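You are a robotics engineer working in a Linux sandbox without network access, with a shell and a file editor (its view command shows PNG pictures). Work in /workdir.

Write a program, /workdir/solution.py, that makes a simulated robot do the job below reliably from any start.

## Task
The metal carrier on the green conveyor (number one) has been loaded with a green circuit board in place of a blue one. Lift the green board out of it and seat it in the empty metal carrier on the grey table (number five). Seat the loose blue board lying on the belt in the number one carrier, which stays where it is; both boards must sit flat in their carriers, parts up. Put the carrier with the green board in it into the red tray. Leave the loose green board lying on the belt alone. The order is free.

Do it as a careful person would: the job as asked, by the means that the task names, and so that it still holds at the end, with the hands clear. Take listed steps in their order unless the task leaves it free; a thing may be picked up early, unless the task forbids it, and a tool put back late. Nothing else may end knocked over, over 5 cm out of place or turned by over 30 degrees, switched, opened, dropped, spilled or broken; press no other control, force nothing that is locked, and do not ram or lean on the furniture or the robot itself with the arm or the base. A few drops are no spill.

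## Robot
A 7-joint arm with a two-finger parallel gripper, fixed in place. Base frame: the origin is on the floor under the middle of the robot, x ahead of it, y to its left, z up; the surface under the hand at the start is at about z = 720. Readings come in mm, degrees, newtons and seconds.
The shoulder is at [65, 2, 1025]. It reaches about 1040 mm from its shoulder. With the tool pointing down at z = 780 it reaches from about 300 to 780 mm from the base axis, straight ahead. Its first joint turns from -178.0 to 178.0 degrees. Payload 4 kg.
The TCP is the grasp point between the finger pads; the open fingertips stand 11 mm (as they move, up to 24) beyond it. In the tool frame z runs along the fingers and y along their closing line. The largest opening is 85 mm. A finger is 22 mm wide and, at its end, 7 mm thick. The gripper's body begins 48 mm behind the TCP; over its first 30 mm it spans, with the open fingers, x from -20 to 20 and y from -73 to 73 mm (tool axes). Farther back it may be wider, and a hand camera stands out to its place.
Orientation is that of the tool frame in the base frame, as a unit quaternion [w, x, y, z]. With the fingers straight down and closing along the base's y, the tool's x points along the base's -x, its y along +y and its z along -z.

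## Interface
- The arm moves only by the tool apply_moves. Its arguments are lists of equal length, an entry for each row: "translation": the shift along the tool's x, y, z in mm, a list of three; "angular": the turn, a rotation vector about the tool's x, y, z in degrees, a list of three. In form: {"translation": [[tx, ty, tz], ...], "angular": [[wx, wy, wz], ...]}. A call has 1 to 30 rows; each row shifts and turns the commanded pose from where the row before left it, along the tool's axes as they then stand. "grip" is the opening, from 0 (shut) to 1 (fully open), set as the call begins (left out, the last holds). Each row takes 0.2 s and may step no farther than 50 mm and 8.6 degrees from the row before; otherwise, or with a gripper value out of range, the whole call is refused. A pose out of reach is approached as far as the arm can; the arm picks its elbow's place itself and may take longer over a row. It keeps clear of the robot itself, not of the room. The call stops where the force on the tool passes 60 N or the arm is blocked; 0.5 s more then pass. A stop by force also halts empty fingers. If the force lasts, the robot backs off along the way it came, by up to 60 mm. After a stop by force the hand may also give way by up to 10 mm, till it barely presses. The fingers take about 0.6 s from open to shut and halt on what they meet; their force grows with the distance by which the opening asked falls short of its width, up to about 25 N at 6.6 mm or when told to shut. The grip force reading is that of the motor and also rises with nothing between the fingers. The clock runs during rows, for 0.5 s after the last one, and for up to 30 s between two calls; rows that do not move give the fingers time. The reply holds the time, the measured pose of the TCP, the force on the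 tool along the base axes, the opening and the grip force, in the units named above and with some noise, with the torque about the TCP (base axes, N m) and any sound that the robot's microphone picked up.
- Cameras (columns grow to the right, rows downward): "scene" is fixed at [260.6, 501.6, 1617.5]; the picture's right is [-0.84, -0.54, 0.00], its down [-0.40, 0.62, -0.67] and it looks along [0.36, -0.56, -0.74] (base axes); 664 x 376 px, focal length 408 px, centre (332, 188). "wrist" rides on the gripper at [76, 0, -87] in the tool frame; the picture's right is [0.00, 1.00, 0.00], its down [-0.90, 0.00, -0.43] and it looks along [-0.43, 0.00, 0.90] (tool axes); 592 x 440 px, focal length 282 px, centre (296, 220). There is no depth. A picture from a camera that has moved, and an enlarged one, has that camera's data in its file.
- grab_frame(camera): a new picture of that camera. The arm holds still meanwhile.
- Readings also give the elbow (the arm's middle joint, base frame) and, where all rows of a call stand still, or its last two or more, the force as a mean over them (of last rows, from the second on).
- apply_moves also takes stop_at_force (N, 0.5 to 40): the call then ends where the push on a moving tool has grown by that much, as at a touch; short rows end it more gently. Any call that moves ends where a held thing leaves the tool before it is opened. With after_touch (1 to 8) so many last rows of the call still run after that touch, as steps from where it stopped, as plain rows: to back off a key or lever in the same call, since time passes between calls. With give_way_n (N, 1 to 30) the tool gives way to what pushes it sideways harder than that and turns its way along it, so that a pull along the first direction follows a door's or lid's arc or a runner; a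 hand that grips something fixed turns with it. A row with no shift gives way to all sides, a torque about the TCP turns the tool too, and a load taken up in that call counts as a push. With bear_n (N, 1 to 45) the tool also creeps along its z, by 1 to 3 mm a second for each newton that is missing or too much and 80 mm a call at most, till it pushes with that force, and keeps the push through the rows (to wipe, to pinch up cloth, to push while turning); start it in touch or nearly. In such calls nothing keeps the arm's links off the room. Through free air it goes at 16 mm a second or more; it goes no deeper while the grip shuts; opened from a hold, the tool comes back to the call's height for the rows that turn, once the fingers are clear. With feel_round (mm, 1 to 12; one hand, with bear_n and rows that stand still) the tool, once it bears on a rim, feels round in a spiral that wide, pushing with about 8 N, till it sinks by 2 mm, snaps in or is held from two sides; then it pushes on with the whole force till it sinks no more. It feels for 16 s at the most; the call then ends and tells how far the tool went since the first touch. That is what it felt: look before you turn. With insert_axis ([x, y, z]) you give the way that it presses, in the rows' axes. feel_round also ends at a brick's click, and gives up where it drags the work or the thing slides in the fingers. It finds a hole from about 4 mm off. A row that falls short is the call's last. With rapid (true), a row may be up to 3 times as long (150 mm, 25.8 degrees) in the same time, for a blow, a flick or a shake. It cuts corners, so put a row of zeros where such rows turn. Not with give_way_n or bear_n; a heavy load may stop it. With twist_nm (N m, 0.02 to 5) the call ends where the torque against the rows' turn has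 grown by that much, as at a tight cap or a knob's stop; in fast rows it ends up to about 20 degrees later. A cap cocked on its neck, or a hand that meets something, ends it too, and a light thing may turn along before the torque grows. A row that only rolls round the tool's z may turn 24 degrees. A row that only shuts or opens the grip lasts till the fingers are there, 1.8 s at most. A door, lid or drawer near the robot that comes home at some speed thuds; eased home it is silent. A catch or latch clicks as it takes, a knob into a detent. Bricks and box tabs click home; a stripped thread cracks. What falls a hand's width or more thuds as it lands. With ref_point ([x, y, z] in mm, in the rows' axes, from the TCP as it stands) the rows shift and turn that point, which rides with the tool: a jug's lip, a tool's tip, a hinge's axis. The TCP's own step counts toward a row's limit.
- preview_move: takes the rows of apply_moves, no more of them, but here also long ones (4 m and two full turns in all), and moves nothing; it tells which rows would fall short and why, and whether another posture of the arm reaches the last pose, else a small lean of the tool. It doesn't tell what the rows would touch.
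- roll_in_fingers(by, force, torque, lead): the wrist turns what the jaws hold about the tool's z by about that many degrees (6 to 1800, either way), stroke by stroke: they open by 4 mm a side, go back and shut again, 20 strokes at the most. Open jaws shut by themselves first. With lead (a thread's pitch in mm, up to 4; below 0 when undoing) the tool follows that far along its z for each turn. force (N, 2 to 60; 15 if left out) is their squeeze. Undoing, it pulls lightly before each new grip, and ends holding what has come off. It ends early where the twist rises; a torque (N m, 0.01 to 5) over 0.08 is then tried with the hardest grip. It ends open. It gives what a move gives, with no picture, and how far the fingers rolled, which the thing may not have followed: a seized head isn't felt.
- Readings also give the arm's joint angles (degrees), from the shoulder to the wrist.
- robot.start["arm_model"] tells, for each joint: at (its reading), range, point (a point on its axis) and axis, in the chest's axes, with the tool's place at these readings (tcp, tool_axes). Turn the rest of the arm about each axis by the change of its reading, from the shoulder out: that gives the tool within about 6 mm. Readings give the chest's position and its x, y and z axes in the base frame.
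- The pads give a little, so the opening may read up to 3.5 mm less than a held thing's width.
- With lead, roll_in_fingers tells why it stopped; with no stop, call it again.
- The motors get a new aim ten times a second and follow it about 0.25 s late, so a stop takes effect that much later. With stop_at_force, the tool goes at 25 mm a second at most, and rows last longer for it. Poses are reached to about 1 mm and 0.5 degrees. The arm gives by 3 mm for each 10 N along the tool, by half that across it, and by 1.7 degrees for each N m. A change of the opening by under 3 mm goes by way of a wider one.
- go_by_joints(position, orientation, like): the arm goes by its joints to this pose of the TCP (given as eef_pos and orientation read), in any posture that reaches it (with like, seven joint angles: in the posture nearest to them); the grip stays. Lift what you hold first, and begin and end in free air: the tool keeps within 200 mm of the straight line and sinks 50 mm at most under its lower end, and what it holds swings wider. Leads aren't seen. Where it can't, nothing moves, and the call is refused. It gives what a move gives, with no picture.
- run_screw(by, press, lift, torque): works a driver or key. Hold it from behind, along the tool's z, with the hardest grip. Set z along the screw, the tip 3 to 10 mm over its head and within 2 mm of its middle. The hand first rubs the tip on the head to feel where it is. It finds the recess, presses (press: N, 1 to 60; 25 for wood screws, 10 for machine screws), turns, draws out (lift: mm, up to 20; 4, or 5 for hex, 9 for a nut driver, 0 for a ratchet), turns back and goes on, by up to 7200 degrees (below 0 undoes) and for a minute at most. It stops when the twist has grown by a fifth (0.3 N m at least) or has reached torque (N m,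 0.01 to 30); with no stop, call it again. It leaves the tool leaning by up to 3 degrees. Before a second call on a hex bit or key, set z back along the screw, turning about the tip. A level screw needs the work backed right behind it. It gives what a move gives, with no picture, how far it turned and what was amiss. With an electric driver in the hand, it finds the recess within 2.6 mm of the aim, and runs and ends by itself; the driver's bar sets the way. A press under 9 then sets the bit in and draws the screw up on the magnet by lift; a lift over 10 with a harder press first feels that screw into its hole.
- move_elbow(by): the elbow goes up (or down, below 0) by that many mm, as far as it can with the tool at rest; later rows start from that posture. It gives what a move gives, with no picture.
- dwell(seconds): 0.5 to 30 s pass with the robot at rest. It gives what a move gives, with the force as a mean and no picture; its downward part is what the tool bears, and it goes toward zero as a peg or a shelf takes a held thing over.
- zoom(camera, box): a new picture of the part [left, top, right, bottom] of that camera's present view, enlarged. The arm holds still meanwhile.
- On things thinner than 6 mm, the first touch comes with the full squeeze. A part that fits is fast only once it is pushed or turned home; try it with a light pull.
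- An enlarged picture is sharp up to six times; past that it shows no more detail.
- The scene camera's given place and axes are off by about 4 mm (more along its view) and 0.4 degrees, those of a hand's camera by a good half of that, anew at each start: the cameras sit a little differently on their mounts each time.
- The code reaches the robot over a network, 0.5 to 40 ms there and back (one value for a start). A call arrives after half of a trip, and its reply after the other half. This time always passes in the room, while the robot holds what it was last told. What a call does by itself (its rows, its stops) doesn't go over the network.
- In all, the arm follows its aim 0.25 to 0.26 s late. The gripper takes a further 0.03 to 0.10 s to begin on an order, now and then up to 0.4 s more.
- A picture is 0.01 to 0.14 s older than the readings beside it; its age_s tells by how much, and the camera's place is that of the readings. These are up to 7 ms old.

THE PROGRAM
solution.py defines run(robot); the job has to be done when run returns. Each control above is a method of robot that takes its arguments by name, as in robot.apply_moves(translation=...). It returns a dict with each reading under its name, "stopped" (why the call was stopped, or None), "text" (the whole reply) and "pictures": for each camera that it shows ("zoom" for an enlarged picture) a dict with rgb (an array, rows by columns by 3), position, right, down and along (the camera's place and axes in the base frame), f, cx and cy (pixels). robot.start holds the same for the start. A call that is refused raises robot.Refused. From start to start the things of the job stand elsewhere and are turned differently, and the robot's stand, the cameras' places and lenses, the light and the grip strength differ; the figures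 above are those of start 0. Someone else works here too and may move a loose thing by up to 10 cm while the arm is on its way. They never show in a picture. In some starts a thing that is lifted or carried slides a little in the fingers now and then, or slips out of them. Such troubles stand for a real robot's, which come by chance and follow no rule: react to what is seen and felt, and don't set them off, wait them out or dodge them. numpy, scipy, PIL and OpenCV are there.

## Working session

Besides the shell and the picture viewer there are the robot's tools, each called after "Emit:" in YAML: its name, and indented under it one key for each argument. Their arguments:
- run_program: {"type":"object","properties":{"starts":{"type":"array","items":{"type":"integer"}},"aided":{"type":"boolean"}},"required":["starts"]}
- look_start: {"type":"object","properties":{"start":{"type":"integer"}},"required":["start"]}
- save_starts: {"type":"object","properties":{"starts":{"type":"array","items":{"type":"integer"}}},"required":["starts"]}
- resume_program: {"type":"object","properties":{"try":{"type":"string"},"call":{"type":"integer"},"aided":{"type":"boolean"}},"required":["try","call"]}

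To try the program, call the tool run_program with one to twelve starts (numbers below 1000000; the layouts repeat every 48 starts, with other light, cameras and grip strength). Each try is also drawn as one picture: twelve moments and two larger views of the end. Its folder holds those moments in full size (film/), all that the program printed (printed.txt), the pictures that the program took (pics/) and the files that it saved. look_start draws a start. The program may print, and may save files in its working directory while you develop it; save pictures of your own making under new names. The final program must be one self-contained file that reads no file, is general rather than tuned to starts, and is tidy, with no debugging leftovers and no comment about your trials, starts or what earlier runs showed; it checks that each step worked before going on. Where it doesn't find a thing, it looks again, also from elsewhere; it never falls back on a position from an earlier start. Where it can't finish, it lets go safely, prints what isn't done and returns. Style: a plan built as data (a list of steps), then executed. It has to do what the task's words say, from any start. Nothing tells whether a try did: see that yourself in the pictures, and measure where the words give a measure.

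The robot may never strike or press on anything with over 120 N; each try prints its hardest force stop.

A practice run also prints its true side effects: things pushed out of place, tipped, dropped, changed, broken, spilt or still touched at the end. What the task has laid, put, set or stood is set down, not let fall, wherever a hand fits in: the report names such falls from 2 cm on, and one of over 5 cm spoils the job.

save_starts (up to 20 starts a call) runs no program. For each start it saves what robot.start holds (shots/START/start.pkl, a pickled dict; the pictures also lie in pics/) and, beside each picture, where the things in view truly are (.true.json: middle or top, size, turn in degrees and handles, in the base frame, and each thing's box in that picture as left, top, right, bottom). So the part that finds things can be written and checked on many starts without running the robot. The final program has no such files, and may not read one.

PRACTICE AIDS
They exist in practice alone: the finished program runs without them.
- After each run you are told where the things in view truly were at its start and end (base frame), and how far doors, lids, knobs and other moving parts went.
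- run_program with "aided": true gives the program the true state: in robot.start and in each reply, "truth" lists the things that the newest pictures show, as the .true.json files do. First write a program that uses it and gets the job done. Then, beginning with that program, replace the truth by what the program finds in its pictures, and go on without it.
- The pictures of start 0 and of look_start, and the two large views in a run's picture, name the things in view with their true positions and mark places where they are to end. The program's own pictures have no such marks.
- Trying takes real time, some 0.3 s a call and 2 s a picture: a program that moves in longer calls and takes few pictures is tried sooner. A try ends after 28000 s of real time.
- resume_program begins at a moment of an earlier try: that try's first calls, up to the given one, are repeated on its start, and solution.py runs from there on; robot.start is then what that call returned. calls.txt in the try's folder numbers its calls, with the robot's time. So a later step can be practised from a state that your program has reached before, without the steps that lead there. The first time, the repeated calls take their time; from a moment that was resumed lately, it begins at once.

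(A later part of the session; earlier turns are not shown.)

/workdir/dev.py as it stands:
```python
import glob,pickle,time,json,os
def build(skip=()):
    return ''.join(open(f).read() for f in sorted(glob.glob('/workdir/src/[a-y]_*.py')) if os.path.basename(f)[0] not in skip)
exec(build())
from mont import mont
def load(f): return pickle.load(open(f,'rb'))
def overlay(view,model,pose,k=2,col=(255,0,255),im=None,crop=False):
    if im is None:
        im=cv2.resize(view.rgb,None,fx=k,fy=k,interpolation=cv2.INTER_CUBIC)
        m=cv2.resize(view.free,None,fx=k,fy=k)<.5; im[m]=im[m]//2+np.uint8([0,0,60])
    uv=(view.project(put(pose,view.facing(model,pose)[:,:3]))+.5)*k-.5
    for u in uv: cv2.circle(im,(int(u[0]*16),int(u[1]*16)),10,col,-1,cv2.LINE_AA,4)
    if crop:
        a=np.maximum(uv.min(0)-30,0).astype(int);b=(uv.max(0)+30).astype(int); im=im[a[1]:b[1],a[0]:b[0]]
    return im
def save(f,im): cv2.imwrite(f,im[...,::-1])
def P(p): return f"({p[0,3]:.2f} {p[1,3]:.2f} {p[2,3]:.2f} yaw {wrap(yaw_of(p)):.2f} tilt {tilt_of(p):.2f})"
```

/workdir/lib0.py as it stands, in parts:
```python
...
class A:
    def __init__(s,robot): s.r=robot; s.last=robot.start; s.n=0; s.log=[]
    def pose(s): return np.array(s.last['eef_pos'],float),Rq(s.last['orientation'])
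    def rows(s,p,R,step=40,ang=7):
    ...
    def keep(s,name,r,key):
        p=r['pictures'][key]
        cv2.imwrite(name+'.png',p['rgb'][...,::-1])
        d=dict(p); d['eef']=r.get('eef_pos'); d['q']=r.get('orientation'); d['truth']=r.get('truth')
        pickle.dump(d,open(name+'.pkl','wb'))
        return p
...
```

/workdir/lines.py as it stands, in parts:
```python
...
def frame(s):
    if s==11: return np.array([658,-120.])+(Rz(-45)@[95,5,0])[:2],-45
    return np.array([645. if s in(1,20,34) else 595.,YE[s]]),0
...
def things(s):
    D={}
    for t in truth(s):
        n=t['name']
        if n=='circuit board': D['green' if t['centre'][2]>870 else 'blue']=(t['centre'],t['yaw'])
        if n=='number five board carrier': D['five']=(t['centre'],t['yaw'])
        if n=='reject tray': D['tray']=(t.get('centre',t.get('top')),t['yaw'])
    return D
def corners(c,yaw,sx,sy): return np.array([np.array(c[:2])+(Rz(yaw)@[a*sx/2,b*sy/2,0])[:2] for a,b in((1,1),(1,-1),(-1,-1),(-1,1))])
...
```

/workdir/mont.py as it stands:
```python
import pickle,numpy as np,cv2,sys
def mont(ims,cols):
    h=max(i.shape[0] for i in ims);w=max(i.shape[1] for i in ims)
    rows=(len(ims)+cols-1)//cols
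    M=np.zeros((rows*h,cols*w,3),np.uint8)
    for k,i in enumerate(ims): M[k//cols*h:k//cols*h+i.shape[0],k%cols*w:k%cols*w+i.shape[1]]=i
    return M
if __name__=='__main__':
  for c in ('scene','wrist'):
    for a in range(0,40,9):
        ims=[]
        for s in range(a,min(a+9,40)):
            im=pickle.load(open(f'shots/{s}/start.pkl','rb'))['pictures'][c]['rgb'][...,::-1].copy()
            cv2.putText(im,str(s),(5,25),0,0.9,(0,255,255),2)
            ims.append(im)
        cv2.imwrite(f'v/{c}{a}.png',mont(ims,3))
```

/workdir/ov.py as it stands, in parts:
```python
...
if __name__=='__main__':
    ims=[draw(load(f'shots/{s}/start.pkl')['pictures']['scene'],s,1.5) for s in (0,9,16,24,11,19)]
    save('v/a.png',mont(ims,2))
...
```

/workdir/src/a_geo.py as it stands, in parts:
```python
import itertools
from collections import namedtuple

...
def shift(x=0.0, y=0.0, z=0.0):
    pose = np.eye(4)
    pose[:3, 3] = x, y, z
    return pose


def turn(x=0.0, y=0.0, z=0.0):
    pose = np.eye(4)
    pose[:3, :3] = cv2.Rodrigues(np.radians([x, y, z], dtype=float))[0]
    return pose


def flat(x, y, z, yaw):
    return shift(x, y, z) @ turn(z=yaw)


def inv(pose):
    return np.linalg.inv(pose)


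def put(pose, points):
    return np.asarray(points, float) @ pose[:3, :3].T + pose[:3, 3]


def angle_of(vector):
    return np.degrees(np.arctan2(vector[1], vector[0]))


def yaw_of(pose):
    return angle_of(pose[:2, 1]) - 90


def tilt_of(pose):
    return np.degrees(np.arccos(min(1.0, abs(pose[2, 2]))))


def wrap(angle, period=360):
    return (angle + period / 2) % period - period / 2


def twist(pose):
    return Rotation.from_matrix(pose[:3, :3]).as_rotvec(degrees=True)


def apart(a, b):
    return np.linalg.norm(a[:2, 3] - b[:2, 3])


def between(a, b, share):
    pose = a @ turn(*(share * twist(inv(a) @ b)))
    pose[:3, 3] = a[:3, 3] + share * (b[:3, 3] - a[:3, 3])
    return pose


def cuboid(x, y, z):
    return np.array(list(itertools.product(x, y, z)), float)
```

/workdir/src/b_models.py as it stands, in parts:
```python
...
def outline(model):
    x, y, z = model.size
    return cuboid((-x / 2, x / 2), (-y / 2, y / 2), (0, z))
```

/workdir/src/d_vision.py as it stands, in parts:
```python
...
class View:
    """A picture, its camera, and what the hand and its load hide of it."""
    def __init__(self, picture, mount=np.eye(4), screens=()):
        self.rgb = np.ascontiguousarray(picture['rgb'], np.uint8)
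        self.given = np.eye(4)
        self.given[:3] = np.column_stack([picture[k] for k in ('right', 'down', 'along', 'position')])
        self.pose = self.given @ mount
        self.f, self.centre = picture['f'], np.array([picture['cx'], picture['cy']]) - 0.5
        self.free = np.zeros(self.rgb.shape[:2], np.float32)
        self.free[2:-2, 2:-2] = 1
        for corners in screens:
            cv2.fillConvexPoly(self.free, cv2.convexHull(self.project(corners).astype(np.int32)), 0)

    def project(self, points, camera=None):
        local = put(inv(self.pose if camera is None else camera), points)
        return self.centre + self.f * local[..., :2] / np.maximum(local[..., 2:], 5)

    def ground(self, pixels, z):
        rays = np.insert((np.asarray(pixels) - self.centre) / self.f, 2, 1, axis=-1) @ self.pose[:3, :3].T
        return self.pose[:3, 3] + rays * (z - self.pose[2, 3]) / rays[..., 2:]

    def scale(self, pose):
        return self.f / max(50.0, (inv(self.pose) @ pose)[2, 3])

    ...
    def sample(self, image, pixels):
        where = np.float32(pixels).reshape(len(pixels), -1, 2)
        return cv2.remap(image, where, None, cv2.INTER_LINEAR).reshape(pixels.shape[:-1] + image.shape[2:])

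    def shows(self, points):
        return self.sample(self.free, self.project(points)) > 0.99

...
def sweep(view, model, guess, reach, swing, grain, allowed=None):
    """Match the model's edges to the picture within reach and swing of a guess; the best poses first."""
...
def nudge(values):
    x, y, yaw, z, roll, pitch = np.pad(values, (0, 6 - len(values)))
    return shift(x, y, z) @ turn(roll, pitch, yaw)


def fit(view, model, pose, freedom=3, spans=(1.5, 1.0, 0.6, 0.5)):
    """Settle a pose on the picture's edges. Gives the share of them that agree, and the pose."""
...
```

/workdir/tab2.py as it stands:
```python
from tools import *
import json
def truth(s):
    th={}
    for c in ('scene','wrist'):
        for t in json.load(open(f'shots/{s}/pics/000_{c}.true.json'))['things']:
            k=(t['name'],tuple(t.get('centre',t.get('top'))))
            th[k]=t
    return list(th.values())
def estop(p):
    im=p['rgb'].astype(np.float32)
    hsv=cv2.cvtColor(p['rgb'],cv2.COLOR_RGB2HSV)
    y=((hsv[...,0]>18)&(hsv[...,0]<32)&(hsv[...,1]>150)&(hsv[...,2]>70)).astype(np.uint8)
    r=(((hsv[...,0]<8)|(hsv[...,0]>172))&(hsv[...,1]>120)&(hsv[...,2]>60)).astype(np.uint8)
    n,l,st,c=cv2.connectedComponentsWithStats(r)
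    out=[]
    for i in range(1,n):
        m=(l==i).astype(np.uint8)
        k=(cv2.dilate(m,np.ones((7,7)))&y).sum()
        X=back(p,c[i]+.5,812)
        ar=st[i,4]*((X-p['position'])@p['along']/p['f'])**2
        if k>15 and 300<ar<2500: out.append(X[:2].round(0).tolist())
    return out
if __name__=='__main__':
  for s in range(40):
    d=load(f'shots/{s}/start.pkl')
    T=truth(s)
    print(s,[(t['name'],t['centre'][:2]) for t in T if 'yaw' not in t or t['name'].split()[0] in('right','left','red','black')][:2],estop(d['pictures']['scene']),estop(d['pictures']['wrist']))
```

View /workdir/v/a.png

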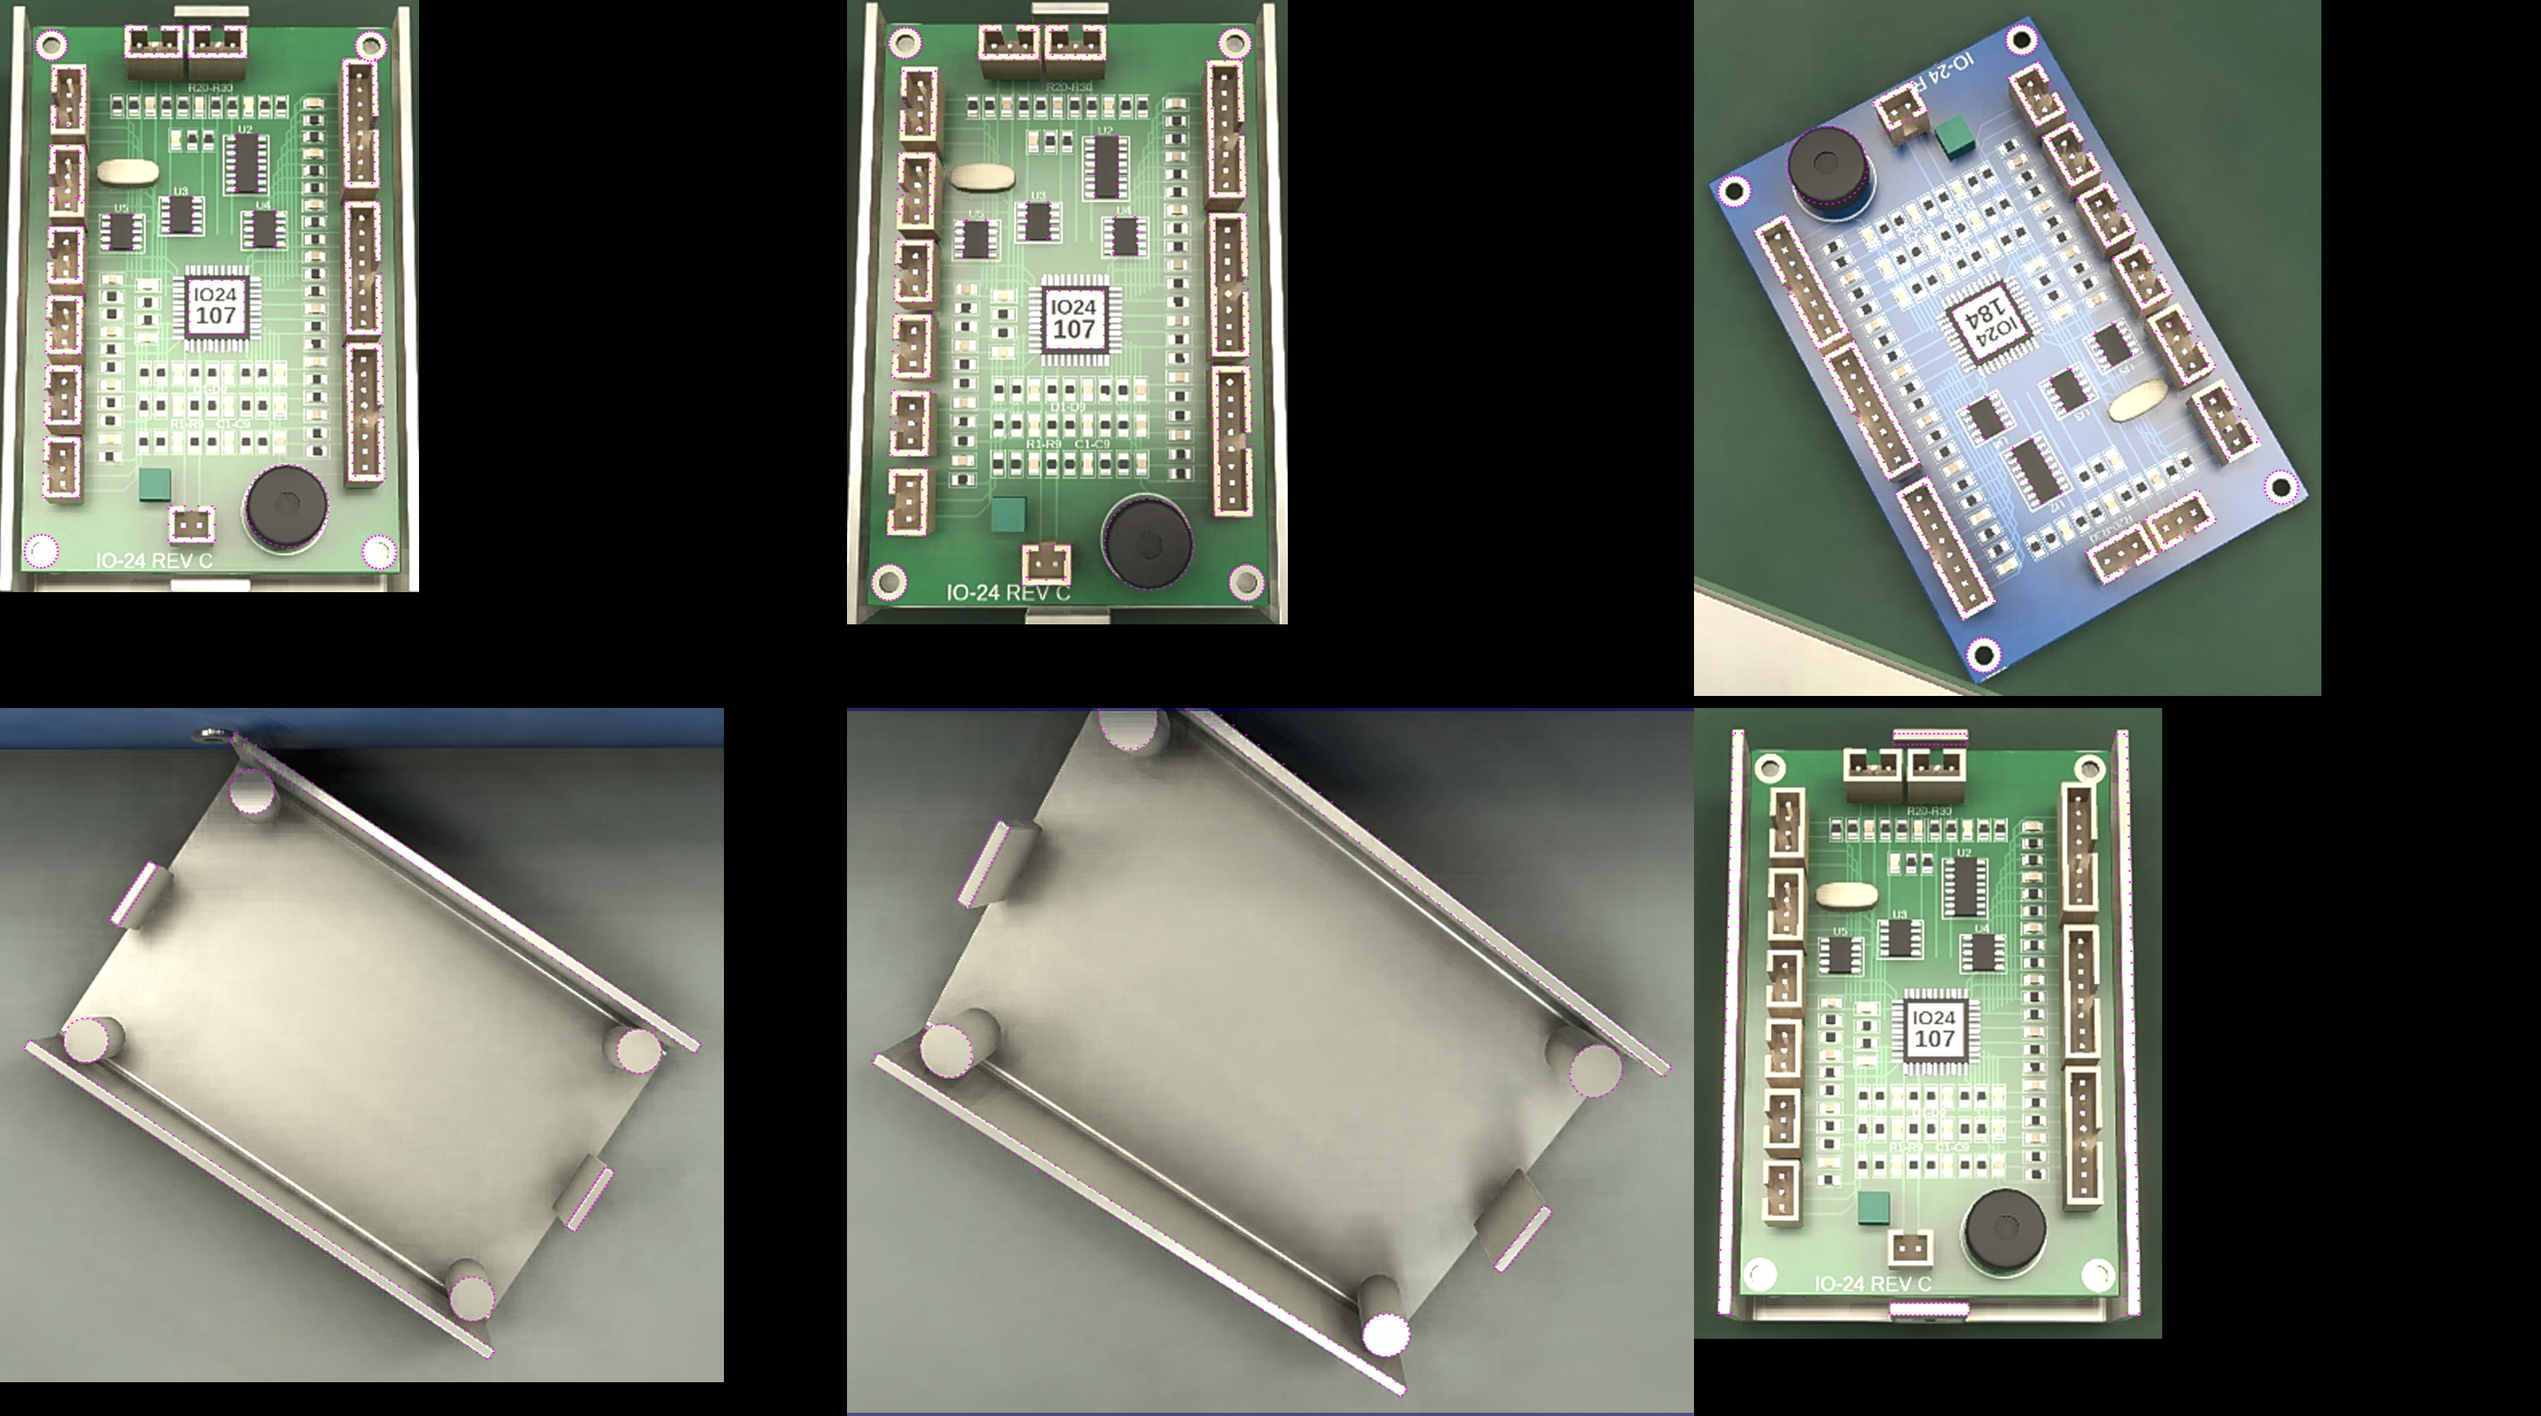

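```bash
cd /workdir; cat > src/c_cell.py <<'E'
# ---------------------------------------------------------------- the hand (tool frame) and the arm's reach

SHOULDER, WRIST_BACK = np.array([60.0, 0.0, 1025.0]), 309.5
WIDEST, FINGER_HALF = 85.0, 11.0
EYE_TILT = 25.5


def fingertip(opening):
    """How far the fingertips stand beyond the TCP."""
    return np.sqrt(57.15 ** 2 - (opening / 2 - 5) ** 2) - 32.15


def finger_parts(opening):
    inner, tip = opening / 2, fingertip(opening)
    one = [np.vstack([cuboid((-11, 11), (inner, inner + 7), [tip]), cuboid((-11, 11), (inner, inner + 14), [tip - 38])]),
           cuboid((-13, 13), (inner, inner + 31), (tip - 52, tip - 36)),
           np.vstack([cuboid((-19, 19), (inner, inner + 14), [tip - 44]), cuboid((-19, 19), (7, 22), [-76])]),
           np.vstack([cuboid((-13, 13), (inner + 19, inner + 31), [tip - 44]), cuboid((-13, 13), (40, 70), [-80])])]
    palm = np.vstack([cuboid((-16, 16), (-22, 22), [-47]), cuboid((-16, 16), (-42, 42), [-78])])
    return one + [part * (1, -1, 1) for part in one] + [palm]


BODY_PARTS = [cuboid((-38, 38), (-42, 42), (-135, -98)), cuboid((-52, -29), (-17, 17), (-116, -78)),
              cuboid((64, 102), (-17, 17), (-112, -78)), cuboid((35, 78), (-46, 46), (-160, -135))]


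def skin(parts, pitch=9.0):
    """Points over convex parts that are given by their corners."""
    points = np.vstack([np.linspace(a, b, int(np.linalg.norm(a - b) / pitch) + 2)
                        for part in parts for a, b in itertools.combinations(part, 2)])
    return np.vstack([*parts, points[np.unique(points // pitch, axis=0, return_index=True)[1]]])


@lru_cache(maxsize=None)
def hand_points(opening):
    return skin(finger_parts(opening) + BODY_PARTS)


def aimed(heading, lean):
    """Fingers down, leaning towards the heading, with the camera on that side."""
    return turn(z=heading) @ turn(y=-lean) @ turn(x=180)


def wrist_of(tool):
    return tool[:3, 3] - WRIST_BACK * tool[:3, 2] - SHOULDER


def heading_of(tool):
    return angle_of(tool[:2, 1]) + 90


def off_radial(tool):
    return wrap(heading_of(tool) - angle_of(wrist_of(tool)))


def within_reach(tool, near=310.0, far=727.0):
    """The pose, shifted on the level towards or away from the shoulder as far as the arm needs."""
    wrist = wrist_of(tool)
    out = np.hypot(*wrist[:2])
    fitting = np.clip(out, *np.sqrt(np.maximum(np.square([near, far]) - wrist[2] ** 2, 200 ** 2)))
    return shift(*(wrist[:2] * (fitting / out - 1))) @ tool


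def arm_ease(tool):
    """1 where the arm stands at ease, 0 at its limits, less beyond them."""
    stretch = np.linalg.norm(wrist_of(tool))
    return min(1.0, (725 - stretch) / 20, (stretch - 310) / 40, (125 - abs(off_radial(tool))) / 25)


# ---------------------------------------------------------------- the cell
# Its frame lies under the emergency stop, x towards the conveyor. A block is: x, y, its two sizes, yaw, top.

TABLE, BELT, YELLOW_LINE, STOP_CAP = 720.0, 850.0, -156.0, 803.0
ZONES = {TABLE: ((-400, 0), (-820, -50)), BELT: ((165, 335), (-850, 330))}
NEAR_CLAMP = [(123, -530, 66, 70, 45, 892), (157, -559, 38, 46, 0, 880), (145, -475, 48, 104, 0, 864),
              (120, -495, 24, 24, 0, 914), (148, -528, 24, 24, 0, 914)]
FAR_CLAMP = [(372, -228, 66, 70, 45, 892), (324, -202, 42, 46, 0, 880), (358, -273, 88, 96, 0, 864),
             (378, -244, 75, 26, -42, 914), (375, -138, 54, 78, 0, 877)]
FURNITURE = ([(4.5, -459, 8, 750, 0, 822), (-45, 169, 204, 446, 0, 793), (0, 0, 48, 48, 0, 815),
              (27, -850, 45, 50, 0, 1400), (-190, -875, 410, 60, 0, 1100),
              (98, -100, 78, 1500, 0, 897), (146, -100, 20, 1500, 0, 854), (400, -100, 112, 1500, 0, 854)]
             + [(x, y + along, *rest) for along in (0, 500) for x, y, *rest in NEAR_CLAMP]
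             + [(x, y + along, *rest) for along in (0, -500) for x, y, *rest in FAR_CLAMP])


def blocks_at(pose, blocks):
    blocks = np.array(blocks, float)
    blocks[:, :2] = put(pose, blocks[:, :3] * (1, 1, 0))[:, :2]
    blocks[:, 4] += yaw_of(pose)
    blocks[:, 5] += pose[2, 3]
    return blocks


def solid(model):
    x, y, z = model.size
    if model is TRAY:
        return ([(side * (x / 2 - 2), 0, 4, y, 0, z) for side in (-1, 1)]
                + [(0, side * (y / 2 - 2), x, 4, 0, z) for side in (-1, 1)])
    return [(0, 0, x, y, 0, z)]


def clearance(points, blocks, enough=25.0):
    """The least distance from the points to the blocks, counted up to what is enough."""
    least = enough
    for x, y, sx, sy, yaw, top in blocks:
        low = points[points[:, 2] < top + least]
        if len(low):
            local = ((low[:, 0] - x) + 1j * (low[:, 1] - y)) * np.exp(-1j * np.radians(yaw))
            gaps = np.maximum([abs(local.real) - sx / 2, abs(local.imag) - sy / 2, low[:, 2] - top], 0)
            least = min(least, np.sqrt((gaps ** 2).sum(0).min()))
    return least


E
sed -i 's/^from collections import namedtuple/from collections import namedtuple\nfrom functools import lru_cache/' src/a_geo.py
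cat > src/e_marks.py <<'E'
def colours(view):
    hue, saturation, value = cv2.cvtColor(view.rgb, cv2.COLOR_RGB2HSV).transpose(2, 0, 1)
    vivid = (saturation > 95) & (value > 60) & (view.free > 0)
    return vivid & (hue > 17) & (hue < 34), vivid & ((hue < 9) | (hue > 171))


def find_yellow_line(view):
    """A frame that is turned like the cell's and lies right but for its place along the line."""
    points = view.ground(np.argwhere(colours(view)[0])[:, ::-1], TABLE)[:, :2]
    points = points[np.linalg.norm(points, axis=1) < 1000]
    if len(points) < 100:
        return None

    def on_line(angle):
        offsets = points @ (np.cos(angle), np.sin(angle))
        counts, limits = np.histogram(offsets, np.arange(-1000, 1000, 4))
        return np.abs(offsets - limits[np.convolve(counts, np.ones(3), 'same').argmax()] - 2) < 8

    points = points[max(map(on_line, np.radians(np.arange(0, 180, 0.5))), key=np.sum)]
    middle = points.mean(0)
    along, across = np.linalg.svd(points - middle, full_matrices=False)[2]
    if np.ptp(points @ along) < 250:
        return None
    return flat(*middle, 0, angle_of(across * np.sign(across @ middle))) @ shift(-YELLOW_LINE)


def find_cell(view, line):
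    """The cell's frame, from the red cap with a yellow collar that stands beside the line."""
    yellow, red = colours(view)
    count, labels, stats, centres = cv2.connectedComponentsWithStats(np.uint8(red))
    for index in range(1, count):
        spot = view.ground(centres[index], STOP_CAP)
        x, y, _ = put(inv(line), spot)
        area = stats[index, cv2.CC_STAT_AREA] / view.scale(shift(*spot)) ** 2
        if abs(x) < 25 and 900 < area < 2800:
            around = cv2.dilate(np.uint8(labels == index), np.ones((7, 7))) > 0
            if (around & yellow).sum() > 15 and view.free[around].all():
                return line @ shift(0, y)
    return None


def colour_of(view, board):
    """'blue' or 'green', by the bare strips of a board."""
    spots = cuboid(np.linspace(-17, 17, 18), np.linspace(-45, 45, 46), [1.6])
    spots = put(board, spots)
    _, green, blue = view.sample(np.float32(view.rgb), view.project(spots))[view.shows(spots)].T
    return 'blue' if np.percentile(blue - green, 80) > np.percentile(green - blue, 80) else 'green'


E
cat > t2.py <<'E'
from dev import *
import lines
def pose_of(r):
    T=np.eye(4);w,x,y,z=r['orientation'];T[:3,:3]=Rotation.from_quat([x,y,z,w]).as_matrix();T[:3,3]=r['eef_pos'];return T
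print(len(hand_points(85)))
ims=[]
for s in range(40):
    d=load(f'shots/{s}/start.pkl');T=pose_of(d)
    v=View(d['pictures']['wrist'],screens=[put(T,p) for p in finger_parts(85)])
    L=find_yellow_line(v);C=find_cell(v,L) if L is not None else None
    o,a=lines.frame(s);TC=flat(*o,0,a)
    out=f"{s} line {None if L is None else ((inv(TC)@L)[0,3].round(1),round(yaw_of(inv(TC)@L),2))} y {None if C is None else (inv(TC)@C)[1,3].round(1)}"
    D=lines.things(s)
    def allowed(p):
        q=put(inv(TC),p);(x0,x1),(y0,y1)=ZONES[TABLE];return (q[...,0]>x0)&(q[...,0]<x1-30)&(q[...,1]>y0)&(q[...,1]<y1-30)
    for n,m,gr in (('five',CARRIER,1.6),('tray',TRAY,2.5)):
        t=time.time();c=sweep(v,m,TC@shift(-150,-420,720),340,180,gr,allowed);t=time.time()-t
        e=inv(flat(*D[n][0][:2],720,D[n][1]))@c[0][1]
        out+=f" | {n} {[round(x[0],2) for x in c]} e {e[0,3]:.0f} {e[1,3]:.0f} {wrap(yaw_of(e),180):.0f} {t:.1f}s"
    print(out)
    if s in(0,3): ims.append(overlay(v,TRAY,c[0][1],1.5))
save('v/a.png',mont(ims,2))
E
python3 t2.py
```

```text
1074
0 line (np.float64(-0.1), np.float64(-0.26)) y -3.4 | five [np.float64(0.57), np.float64(0.44), np.float64(0.35)] e -1 -4 -1 0.5s | tray [np.float64(0.98), np.float64(0.51), np.float64(0.5)] e 2 -0 0 0.1s
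1 line (np.float64(3.8), np.float64(0.12)) y None | five [np.float64(0.62), np.float64(0.42), np.float64(0.38)] e -7 2 -0 0.4s | tray [np.float64(0.99), np.float64(0.49), np.float64(0.48)] e -3 -3 -0 0.1s
2 line (np.float64(3.8), np.float64(-0.11)) y None | five [np.float64(0.61), np.float64(0.37), np.float64(0.37)] e 3 1 1 0.4s | tray [np.float64(0.99), np.float64(0.51), np.float64(0.5)] e -2 -3 0 0.1s
3 line (np.float64(0.7), np.float64(-0.01)) y 0.9 | five [np.float64(0.58), np.float64(0.34), np.float64(0.33)] e -2 1 0 0.4s | tray [np.float64(0.97), np.float64(0.55), np.float64(0.46)] e -4 -3 1 0.1s
4 line (np.float64(2.1), np.float64(0.09)) y 5.5 | five [np.float64(0.59), np.float64(0.33), np.float64(0.32)] e -2 2 1 0.4s | tray [np.float64(0.94), np.float64(0.54), np.float64(0.49)] e -2 -1 2 0.1s
5 line (np.float64(1.2), np.float64(-0.08)) y -3.5 | five [np.float64(0.59), np.float64(0.33), np.float64(0.33)] e 1 2 -2 0.4s | tray [np.float64(0.99), np.float64(0.55), np.float64(0.49)] e -1 -0 -1 0.1s
6 line (np.float64(3.2), np.float64(0.0)) y 2.1 | five [np.float64(0.64), np.float64(0.34), np.float64(0.33)] e -1 1 0 0.4s | tray [np.float64(0.94), np.float64(0.49), np.float64(0.48)] e -1 -1 1 0.1s
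7 line (np.float64(0.4), np.float64(-0.09)) y 2.7 | five [np.float64(0.63), np.float64(0.33), np.float64(0.32)] e 2 -3 0 0.4s | tray [np.float64(0.98), np.float64(0.59), np.float64(0.52)] e 5 -7 2 0.2s
8 line (np.float64(6.3), np.float64(-0.28)) y 0.1 | five [np.float64(0.5), np.float64(0.34), np.float64(0.33)] e -0 3 -2 0.5s | tray [np.float64(0.85), np.float64(0.52), np.float64(0.5)] e 1 -6 1 0.1s
9 line (np.float64(4.6), np.float64(-0.15)) y -3.0 | five [np.float64(0.59), np.float64(0.37), np.float64(0.33)] e 1 -5 -2 0.4s | tray [np.float64(0.96), np.float64(0.52), np.float64(0.46)] e -4 -3 -3 0.1s
10 line (np.float64(1.5), np.float64(-0.01)) y -1.5 | five [np.float64(0.65), np.float64(0.36), np.float64(0.33)] e 1 0 -1 0.4s | tray [np.float64(0.41), np.float64(0.4), np.float64(0.38)] e 233 48 -85 0.1s
11 line (np.float64(-1.0), np.float64(-0.26)) y -2.6 | five [np.float64(0.66), np.float64(0.44), np.float64(0.36)] e 3 -0 -0 0.4s | tray [np.float64(0.98), np.float64(0.53), np.float64(0.52)] e 2 2 1 0.1s
12 line (np.float64(-1.3), np.float64(-0.05)) y None | five [np.float64(0.67), np.float64(0.32), np.float64(0.3)] e 1 2 -1 0.4s | tray [np.float64(0.98), np.float64(0.53), np.float64(0.52)] e 2 2 -2 0.1s
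13 line (np.float64(1.5), np.float64(-0.29)) y -0.6 | five [np.float64(0.64), np.float64(0.44), np.float64(0.35)] e -3 1 -0 0.5s | tray [np.float64(0.97), np.float64(0.54), np.float64(0.46)] e 3 1 -2 0.2s
14 line (np.float64(3.5), np.float64(0.09)) y 1.6 | five [np.float64(0.57), np.float64(0.35), np.float64(0.34)] e -1 0 2 0.4s | tray [np.float64(0.97), np.float64(0.53), np.float64(0.45)] e 0 -7 0 0.1s
15 line (np.float64(5.5), np.float64(0.14)) y -0.0 | five [np.float64(0.59), np.float64(0.32), np.float64(0.3)] e 4 2 1 0.4s | tray [np.float64(0.9), np.float64(0.55), np.float64(0.5)] e -0 -10 1 0.1s
16 line (np.float64(0.2), np.float64(-0.04)) y None | five [np.float64(0.61), np.float64(0.45), np.float64(0.36)] e 1 0 1 0.4s | tray [np.float64(0.98), np.float64(0.54), np.float64(0.48)] e 1 -0 -1 0.1s
17 line (np.float64(-1.0), np.float64(-0.15)) y -0.1 | five [np.float64(0.56), np.float64(0.46), np.float64(0.44)] e -2 1 -1 0.4s | tray [np.float64(0.78), np.float64(0.55), np.float64(0.5)] e 9 -2 1 0.1s
18 line (np.float64(0.1), np.float64(-0.01)) y None | five [np.float64(0.63), np.float64(0.37), np.float64(0.35)] e 4 -0 -1 0.4s | tray [np.float64(0.97), np.float64(0.5), np.float64(0.46)] e 1 4 3 0.1s
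19 line (np.float64(1.1), np.float64(-0.12)) y 2.9 | five [np.float64(0.52), np.float64(0.35), np.float64(0.31)] e -2 2 1 0.4s | tray [np.float64(0.98), np.float64(0.48), np.float64(0.45)] e -2 -2 3 0.1s
20 line (np.float64(0.8), np.float64(-0.0)) y 1.4 | five [np.float64(0.62), np.float64(0.33), np.float64(0.31)] e 3 1 0 0.4s | tray [np.float64(0.77), np.float64(0.45), np.float64(0.39)] e 4 0 -3 0.1s
21 line (np.float64(2.8), np.float64(-0.18)) y None | five [np.float64(0.54), np.float64(0.41), np.float64(0.34)] e -3 -0 -0 0.4s | tray [np.float64(0.97), np.float64(0.54), np.float64(0.48)] e -0 -0 -1 0.2s
22 line (np.float64(3.1), np.float64(-0.06)) y -1.0 | five [np.float64(0.55), np.float64(0.43), np.float64(0.31)] e 1 3 1 0.4s | tray [np.float64(0.42), np.float64(0.41), np.float64(0.4)] e -337 -303 -40 0.2s
23 line (np.float64(3.2), np.float64(-0.14)) y None | five [np.float64(0.55), np.float64(0.34), np.float64(0.33)] e 2 2 1 0.4s | tray [np.float64(0.98), np.float64(0.56), np.float64(0.55)] e 6 7 2 0.2s
24 line (np.float64(1.1), np.float64(-0.02)) y None | five [np.float64(0.66), np.float64(0.31), np.float64(0.31)] e 1 -1 -1 0.4s | tray [np.float64(0.32), np.float64(0.32), np.float64(0.29)] e 105 -304 -58 0.2s
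25 line (np.float64(7.1), np.float64(-0.32)) y None | five [np.float64(0.53), np.float64(0.36), np.float64(0.33)] e -5 -4 1 0.4s | tray [np.float64(0.99), np.float64(0.52), np.float64(0.51)] e -7 1 -1 0.2s
26 line (np.float64(5.3), np.float64(0.16)) y 1.5 | five [np.float64(0.5), np.float64(0.33), np.float64(0.29)] e 2 -1 2 0.4s | tray [np.float64(0.41), np.float64(0.4), np.float64(0.36)] e -148 2 12 0.2s
27 line (np.float64(4.8), np.float64(-0.01)) y 1.0 | five [np.float64(0.65), np.float64(0.35), np.float64(0.33)] e 1 2 1 0.4s | tray [np.float64(0.92), np.float64(0.55), np.float64(0.5)] e -0 11 -0 0.1s
28 line (np.float64(2.6), np.float64(-0.09)) y None | five [np.float64(0.62), np.float64(0.37), np.float64(0.32)] e 0 -2 1 0.4s | tray [np.float64(0.83), np.float64(0.45), np.float64(0.42)] e -1 11 -1 0.1s
29 line (np.float64(1.7), np.float64(-0.12)) y -0.9 | five [np.float64(0.5), np.float64(0.36), np.float64(0.36)] e 2 -0 1 0.4s | tray [np.float64(0.99), np.float64(0.51), np.float64(0.47)] e -1 -3 1 0.1s
30 line (np.float64(2.5), np.float64(-0.25)) y -1.3 | five [np.float64(0.66), np.float64(0.33), np.float64(0.31)] e -0 -2 1 0.4s | tray [np.float64(0.97), np.float64(0.52), np.float64(0.51)] e -0 0 3 0.1s
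31 line (np.float64(2.4), np.float64(-0.03)) y 1.7 | five [np.float64(0.59), np.float64(0.34), np.float64(0.32)] e 2 -2 -2 0.4s | tray [np.float64(0.96), np.float64(0.56), np.float64(0.48)] e -3 2 -2 0.1s
32 line (np.float64(3.2), np.float64(-0.04)) y 0.7 | five [np.float64(0.63), np.float64(0.38), np.float64(0.27)] e 0 1 -2 0.4s | tray [np.float64(0.41), np.float64(0.39), np.float64(0.39)] e -63 -371 4 0.1s
33 line (np.float64(1.7), np.float64(-0.3)) y 2.6 | five [np.float64(0.49), np.float64(0.38), np.float64(0.36)] e -3 -9 -1 0.4s | tray [np.float64(0.95), np.float64(0.56), np.float64(0.52)] e -2 -1 2 0.1s
34 line (np.float64(2.0), np.float64(0.3)) y None | five [np.float64(0.5), np.float64(0.42), np.float64(0.37)] e 2 -3 -1 0.4s | tray [np.float64(0.97), np.float64(0.53), np.float64(0.5)] e -7 -6 2 0.1s
35 line (np.float64(-1.6), np.float64(-0.12)) y 0.1 | five [np.float64(0.66), np.float64(0.34), np.float64(0.33)] e -3 -3 -0 0.4s | tray [np.float64(0.98), np.float64(0.51), np.float64(0.48)] e -1 -3 -0 0.1s
36 line (np.float64(3.7), np.float64(-0.3)) y None | five [np.float64(0.65), np.float64(0.35), np.float64(0.33)] e -1 -3 -2 0.4s | tray [np.float64(0.98), np.float64(0.58), np.float64(0.56)] e -2 2 0 0.1s
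37 line (np.float64(2.9), np.float64(-0.1)) y None | five [np.float64(0.63), np.float64(0.38), np.float64(0.33)] e 1 -3 -0 0.4s | tray [np.float64(0.79), np.float64(0.51), np.float64(0.47)] e 1 4 1 0.1s
38 line (np.float64(3.5), np.float64(0.01)) y 3.8 | five [np.float64(0.64), np.float64(0.39), np.float64(0.38)] e 5 -0 -0 0.4s | tray [np.float64(0.96), np.float64(0.6), np.float64(0.5)] e -2 3 -2 0.1s
39 line (np.float64(2.8), np.float64(-0.18)) y 3.1 | five [np.float64(0.64), np.float64(0.39), np.float64(0.35)] e 3 -3 1 0.4s | tray [np.float64(0.98), np.float64(0.46), np.float64(0.46)] e 2 1 2 0.1s
```

View /workdir/v/a.png

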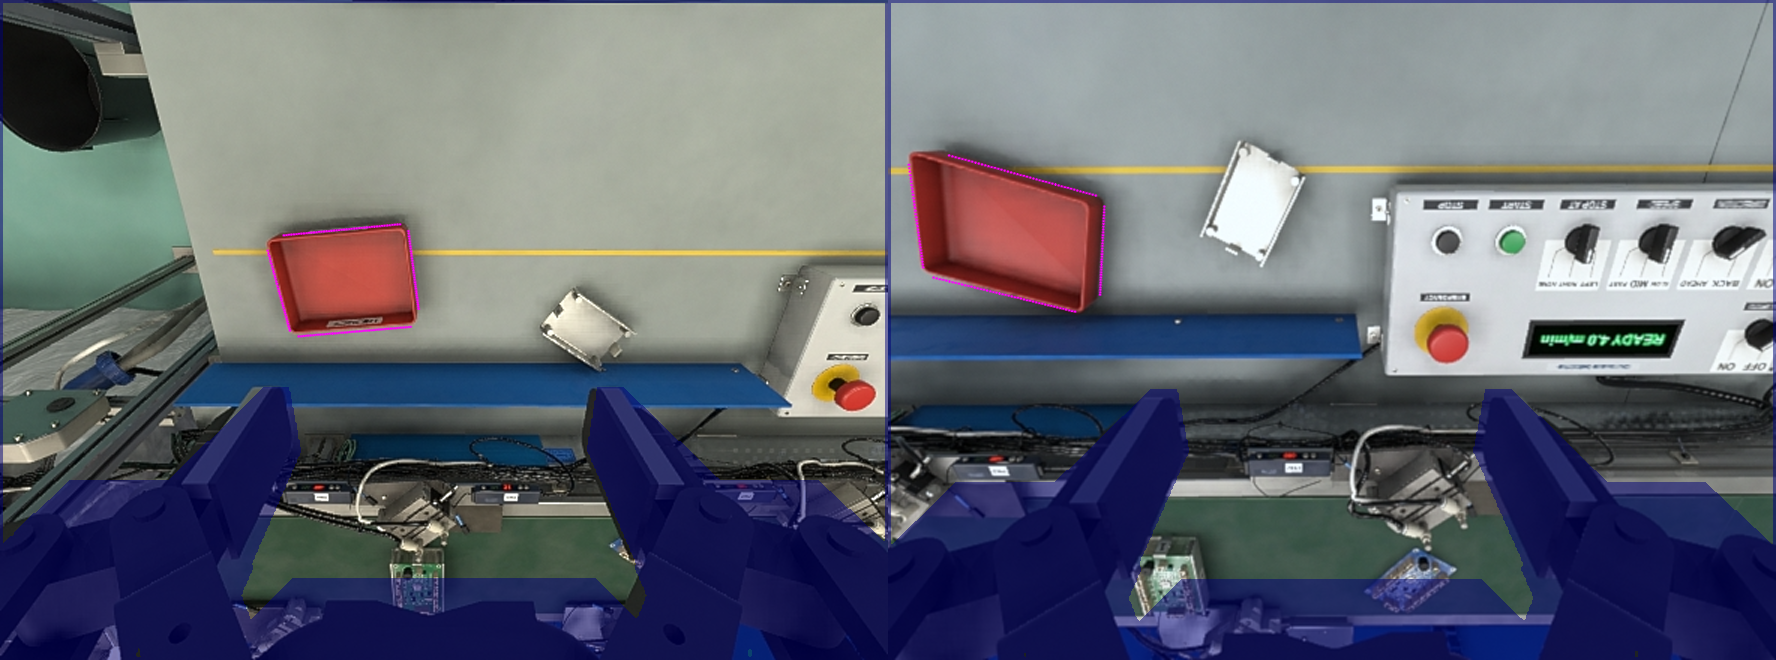

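```bash
cd /workdir; sed -i 's/720.0, 850.0, -156.0, 803.0/720.0, 850.0, -154.0, 803.0/' src/c_cell.py
cat > src/f_arm.py <<'E'
# ---------------------------------------------------------------- moving


class Again(Exception):
    """The step did not work, and may be tried anew."""


class Lost(Exception):
    """The step cannot be done."""


def raised(pose, height):
    return shift(z=height) @ pose


def leg(start, goal, pace, reach=True):
    """Poses from start to goal, easing in and out. The hand turns by way of its outward heading."""
    swing = off_radial(goal) - off_radial(start) + wrap(angle_of(wrist_of(goal)) - angle_of(wrist_of(start)))
    if abs(swing) > 270:
        swing = wrap(swing)
    unswung = goal.copy()
    unswung[:3, :3] = (turn(z=-swing) @ goal)[:3, :3]
    turning = np.hypot(swing, np.linalg.norm(twist(inv(start) @ unswung)))
    rows = int(np.ceil(1.57 * max(np.linalg.norm((goal - start)[:3, 3]) / pace, turning / min(7.5, 2 + pace / 5))))
    poses = []
    for share in (1 - np.cos(np.linspace(0, np.pi, rows + 1)[1:])) / 2:
        pose = between(start, unswung, share)
        pose[:3, :3] = (turn(z=share * swing) @ pose)[:3, :3]
        poses.append(within_reach(pose) if reach else pose)
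    return poses


class Arm:
    """The robot's controls, in poses of the base frame."""

    def __init__(self, robot):
        self.robot = robot
        self.note(robot.start)

    def note(self, reply):
        self.tool = shift(*reply['eef_pos'])
        self.tool[:3, :3] = Rotation.from_quat(np.roll(reply['orientation'], -1)).as_matrix()
        self.opening, self.stopped, self.joints = reply['grip_width'], reply['stopped'], reply['joint angles']

    def follow(self, poses, **options):
        """A row to each pose in turn, till something stops the arm."""
        self.stopped = None
        while poses and not self.stopped:
            last, rows = self.tool, []
            while poses and len(rows) < 30:
                row = inv(last) @ poses[0]
                excess = max(np.linalg.norm(row[:3, 3]) / 48, np.linalg.norm(twist(row)) / 8.3)
                if excess > 1:
                    row = between(np.eye(4), row, 1 / np.ceil(excess))
                else:
                    poses = poses[1:]
                rows.append(row)
                last = last @ row
            self.note(self.robot.apply_moves(translation=[row[:3, 3].tolist() for row in rows],
                                             angular=[twist(row).tolist() for row in rows], **options))
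            if not self.stopped and np.linalg.norm((self.tool - last)[:3, 3]) > 25:
                self.stopped = 'the arm fell short'

    def grip(self, opening):
        self.note(self.robot.apply_moves(translation=[[0, 0, 0]] * 3, angular=[[0, 0, 0]] * 3,
                                         grip=float(np.clip(opening / WIDEST, 0, 1))))

    def swing_to(self, tool):
        """Go by the joints, into the posture with the elbow up and a little to the left."""
        like = [40 - angle_of(tool[:2, 3]), 20, 60, 90, -20, 80, 20]
        orientation = np.roll(Rotation.from_matrix(tool[:3, :3]).as_quat(), 1)
        self.note(self.robot.go_by_joints(position=tool[:3, 3].tolist(), orientation=orientation.tolist(),
                                          like=[float(angle) for angle in like]))


# ---------------------------------------------------------------- ways to hold the parts

Grip = namedtuple('Grip', 'tool width merit')
Target = namedtuple('Target', 'pose merit')
Choice = namedtuple('Choice', 'score grip target')
SPREAD, SLACK = 14, 8


def pinch(x, y, z, heading, lean, width, merit):
    """A grip about a point of a part, with the fingertips' lowest edge at the point's height."""
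    sine, cosine = np.sin(np.radians(lean)), np.cos(np.radians(lean))
    ahead = FINGER_HALF * cosine - 3 if lean > 15 else 0
    place = flat(x, y, z + FINGER_HALF * sine, heading) @ shift(ahead)
    return Grip(place @ aimed(0, lean) @ shift(z=-fingertip(width)), width, merit)


BY_ROWS = [pinch(0.5, y, 4.2, heading, lean, 54, 1 - abs(y) / 70 - abs(lean - 25) / 100)
           for heading in (-90, 90) for lean in range(20, 50, 5) for y in (0, -11, 11, -21, 21)]
BY_END = [pinch(-4.2, 40.1, 4, heading, lean, 6, 0.8 - abs(lean - 25) / 100)
          for heading in (0, 180) for lean in range(25, 55, 5)]
BY_WALLS = [pinch(0, y, 8, heading, lean, 68, 1 - abs(y) / 50 - lean / 150)
            for heading in (-90, 90) for lean in (0, 12, 25) for y in (0, -15, 15, -28, 28)]
BY_ONE_WALL = [pinch(x, y, 10, heading, lean, 2, 0.5 - abs(y) / 150 - lean / 150)
               for heading in (-90, 90) for lean in (0, 25) for x in (-33, 33) for y in (0, -18, 18)]


E
cat > src/g_job.py <<'E'
# ---------------------------------------------------------------- the job

Thing = namedtuple('Thing', 'label model colour rests')
BOARD_RESTS = ((BELT, 1.0), (BELT, SEAT), (TABLE, 1.0), (TABLE, SEAT))
THINGS = {'one': Thing('carrier one', CARRIER, None, ((BELT, 0.0),)),
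          'five': Thing('carrier five', CARRIER, None, ((TABLE, 0.0), (TABLE, TRAY_FLOOR))),
          'tray': Thing('the red tray', TRAY, None, ((TABLE, 0.0),)),
          'green': Thing('the green board', BOARD, 'green', BOARD_RESTS),
          'blue': Thing('the blue board', BOARD, 'blue', BOARD_RESTS),
          'spare': Thing('the loose green board', BOARD, 'green', ((BELT, 1.0),))}
STATIONS = {TABLE: [(-190, -400), (-190, -200), (-190, -600), (-330, -300), (-330, -550)],
            BELT: [(190, -450), (190, -100), (190, 150), (150, -280), (190, -620)]}
STATION_HEIGHT = {TABLE: 1130.0, BELT: 1160.0}
FLOORS = [(-200, -100, 400, 1500, 0, TABLE), (250, -100, 190, 1500, 0, BELT)]
AGREED = 0.55


class Job:
    """What is known of the cell, and the things the robot can do in it."""

    def __init__(self, robot):
        self.robot, self.arm = robot, Arm(robot)
        self.lens, self.lens_tool = robot.start['pictures']['wrist'], self.arm.tool
        self.mount, self.calibrated = np.eye(4), False
        self.cell, self.poses, self.seated = None, {}, {}
        self.held, self.grip = None, None
        self.inspected = False

    # ---- room

    def model(self, name):
        return RIM if name in self.seated else THINGS[name].model

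    def stacked(self, name):
        return [other for other, pose in self.poses.items()
                if other != 'tray' and apart(pose, self.poses[name]) < 20]

    def blocks(self, *skip):
        return np.vstack([blocks_at(self.cell, FURNITURE)]
                         + [blocks_at(pose, solid(THINGS[name].model)) for name, pose in self.poses.items()
                            if name not in (self.held, *skip)])

    def load(self):
        """The corners of what the hand holds, in the tool frame."""
        if not self.held:
            return []
        corners = outline(THINGS[self.held].model)
        corners[:, 2] *= 1.4 if self.held in self.seated else 1
        return [put(inv(self.grip.tool), corners)]

    def body(self):
        hand = hand_points(round(min(self.arm.opening, WIDEST)))
        return np.vstack([hand, skin(self.load())]) if self.held else hand

    def ease(self, tool, opening, blocks):
        arm = arm_ease(tool)
        if arm <= 0:
            return 0.0
        return arm * max(0.0, clearance(put(tool, hand_points(round(opening))), blocks, 12) - 2) / 10

    def choose(self, name, grips, targets, into=None, pose=None, outlook=None):
        """The grip and target that leave arm and hand most room; outlook rates a target for what follows."""
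        with_it = self.stacked(name)
        if self.held == name:
            takes = [(1.0, self.grip)]
        else:
            here, pose = self.blocks(*with_it), self.poses[name] if pose is None else pose
            takes = [(grip.merit * self.ease(pose @ grip.tool, grip.width + SPREAD, here), grip) for grip in grips]
            takes.sort(key=lambda take: -take[0])
        there, shape = self.blocks(name, self.seated.get(name), into), skin([outline(THINGS[name].model)])
        best = Choice(0.0, None, None)
        for target in sorted(targets, key=lambda target: -target.merit):
            if takes[0][0] * target.merit <= best.score:
                break
            merit = target.merit * max(0.0, clearance(put(target.pose, shape), there, 12) - 2) / 10
            local = best
            for taking, grip in takes:
                if taking * merit > local.score:
                    score = taking * merit * self.ease(target.pose @ grip.tool, grip.width + SLACK, there)
                    local = max(local, Choice(score, grip, target.pose), key=lambda choice: choice.score)
            if outlook and local is not best:
                local = local._replace(score=local.score * outlook(target.pose))
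            best = max(best, local, key=lambda choice: choice.score)
        return best

    # ---- motion

    def run_through(self, poses, **options):
        """Follow the poses. Tells whether a touch ended the move; any other stop ends the step."""
        self.inspected = False
        self.arm.follow(poses, **options)
        if self.held:
            self.poses[self.held] = self.arm.tool @ inv(self.grip.tool)
            if 'left the tool' in (self.arm.stopped or '') or self.arm.opening < self.grip.width - 6:
                self.dropped()
        if self.arm.stopped and not options:
            raise Again(self.arm.stopped)
        return bool(self.arm.stopped)

    def dropped(self):
        name, self.held = self.held, None
        self.seated.pop(name, None)
        self.arm.follow(leg(self.arm.tool, raised(self.arm.tool, 30), 15))
        self.arm.grip(WIDEST)
        raise Again(f'{THINGS[name].label} slipped out of the fingers')

    def go(self, goal):
        """Up, across and down to the goal, no higher than the furniture asks."""
        start, body, pace = self.arm.tool, self.body(), 20 if self.held else 35
        blocks = np.vstack([self.blocks(), blocks_at(self.cell, FLOORS)])
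        routes = []
        for height in max(start[2, 3], goal[2, 3]) + np.arange(0, 260, 10):
            corners = raised(start, height - start[2, 3]), raised(goal, height - goal[2, 3])
            way = [within_reach(corners[0])] + leg(*corners, 35)
            routes.append((min(clearance(put(pose, body), blocks, 18) for pose in way), -height, corners))
            if routes[-1][0] >= 18:
                break
        room, _, corners = max(routes, key=lambda route: route[:2])
        if room < 2:
            raise Again('no free way for the hand')
        stops = start, *corners, goal
        self.run_through([pose for a, b in zip(stops, stops[1:]) for pose in leg(a, b, pace)] + [within_reach(goal)])

    def settle(self, goal, within):
        """Short, guarded moves till the hand stands within a tolerance of the goal."""
        for _ in range(7):
            miss = (goal - self.arm.tool)[:3, 3] * (1, 1, 0.6)
            if np.linalg.norm(miss) < within and np.linalg.norm(twist(inv(goal) @ self.arm.tool)) < within + 0.2:
                break
            if self.run_through(leg(self.arm.tool, goal, 5, reach=False), stop_at_force=5):
                return False
        return True

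    def feel_down(self, goal, pace):
        return self.run_through(leg(self.arm.tool, goal, pace, reach=False), stop_at_force=3)

    def back_up(self, height):
        self.run_through(leg(self.arm.tool, raised(self.arm.tool, height), 6))

    # ---- looking

    def screens(self, tool, load=True):
        return [put(tool, part) for part in finger_parts(self.arm.opening) + (self.load() if load else [])]

    def sight(self, load=True):
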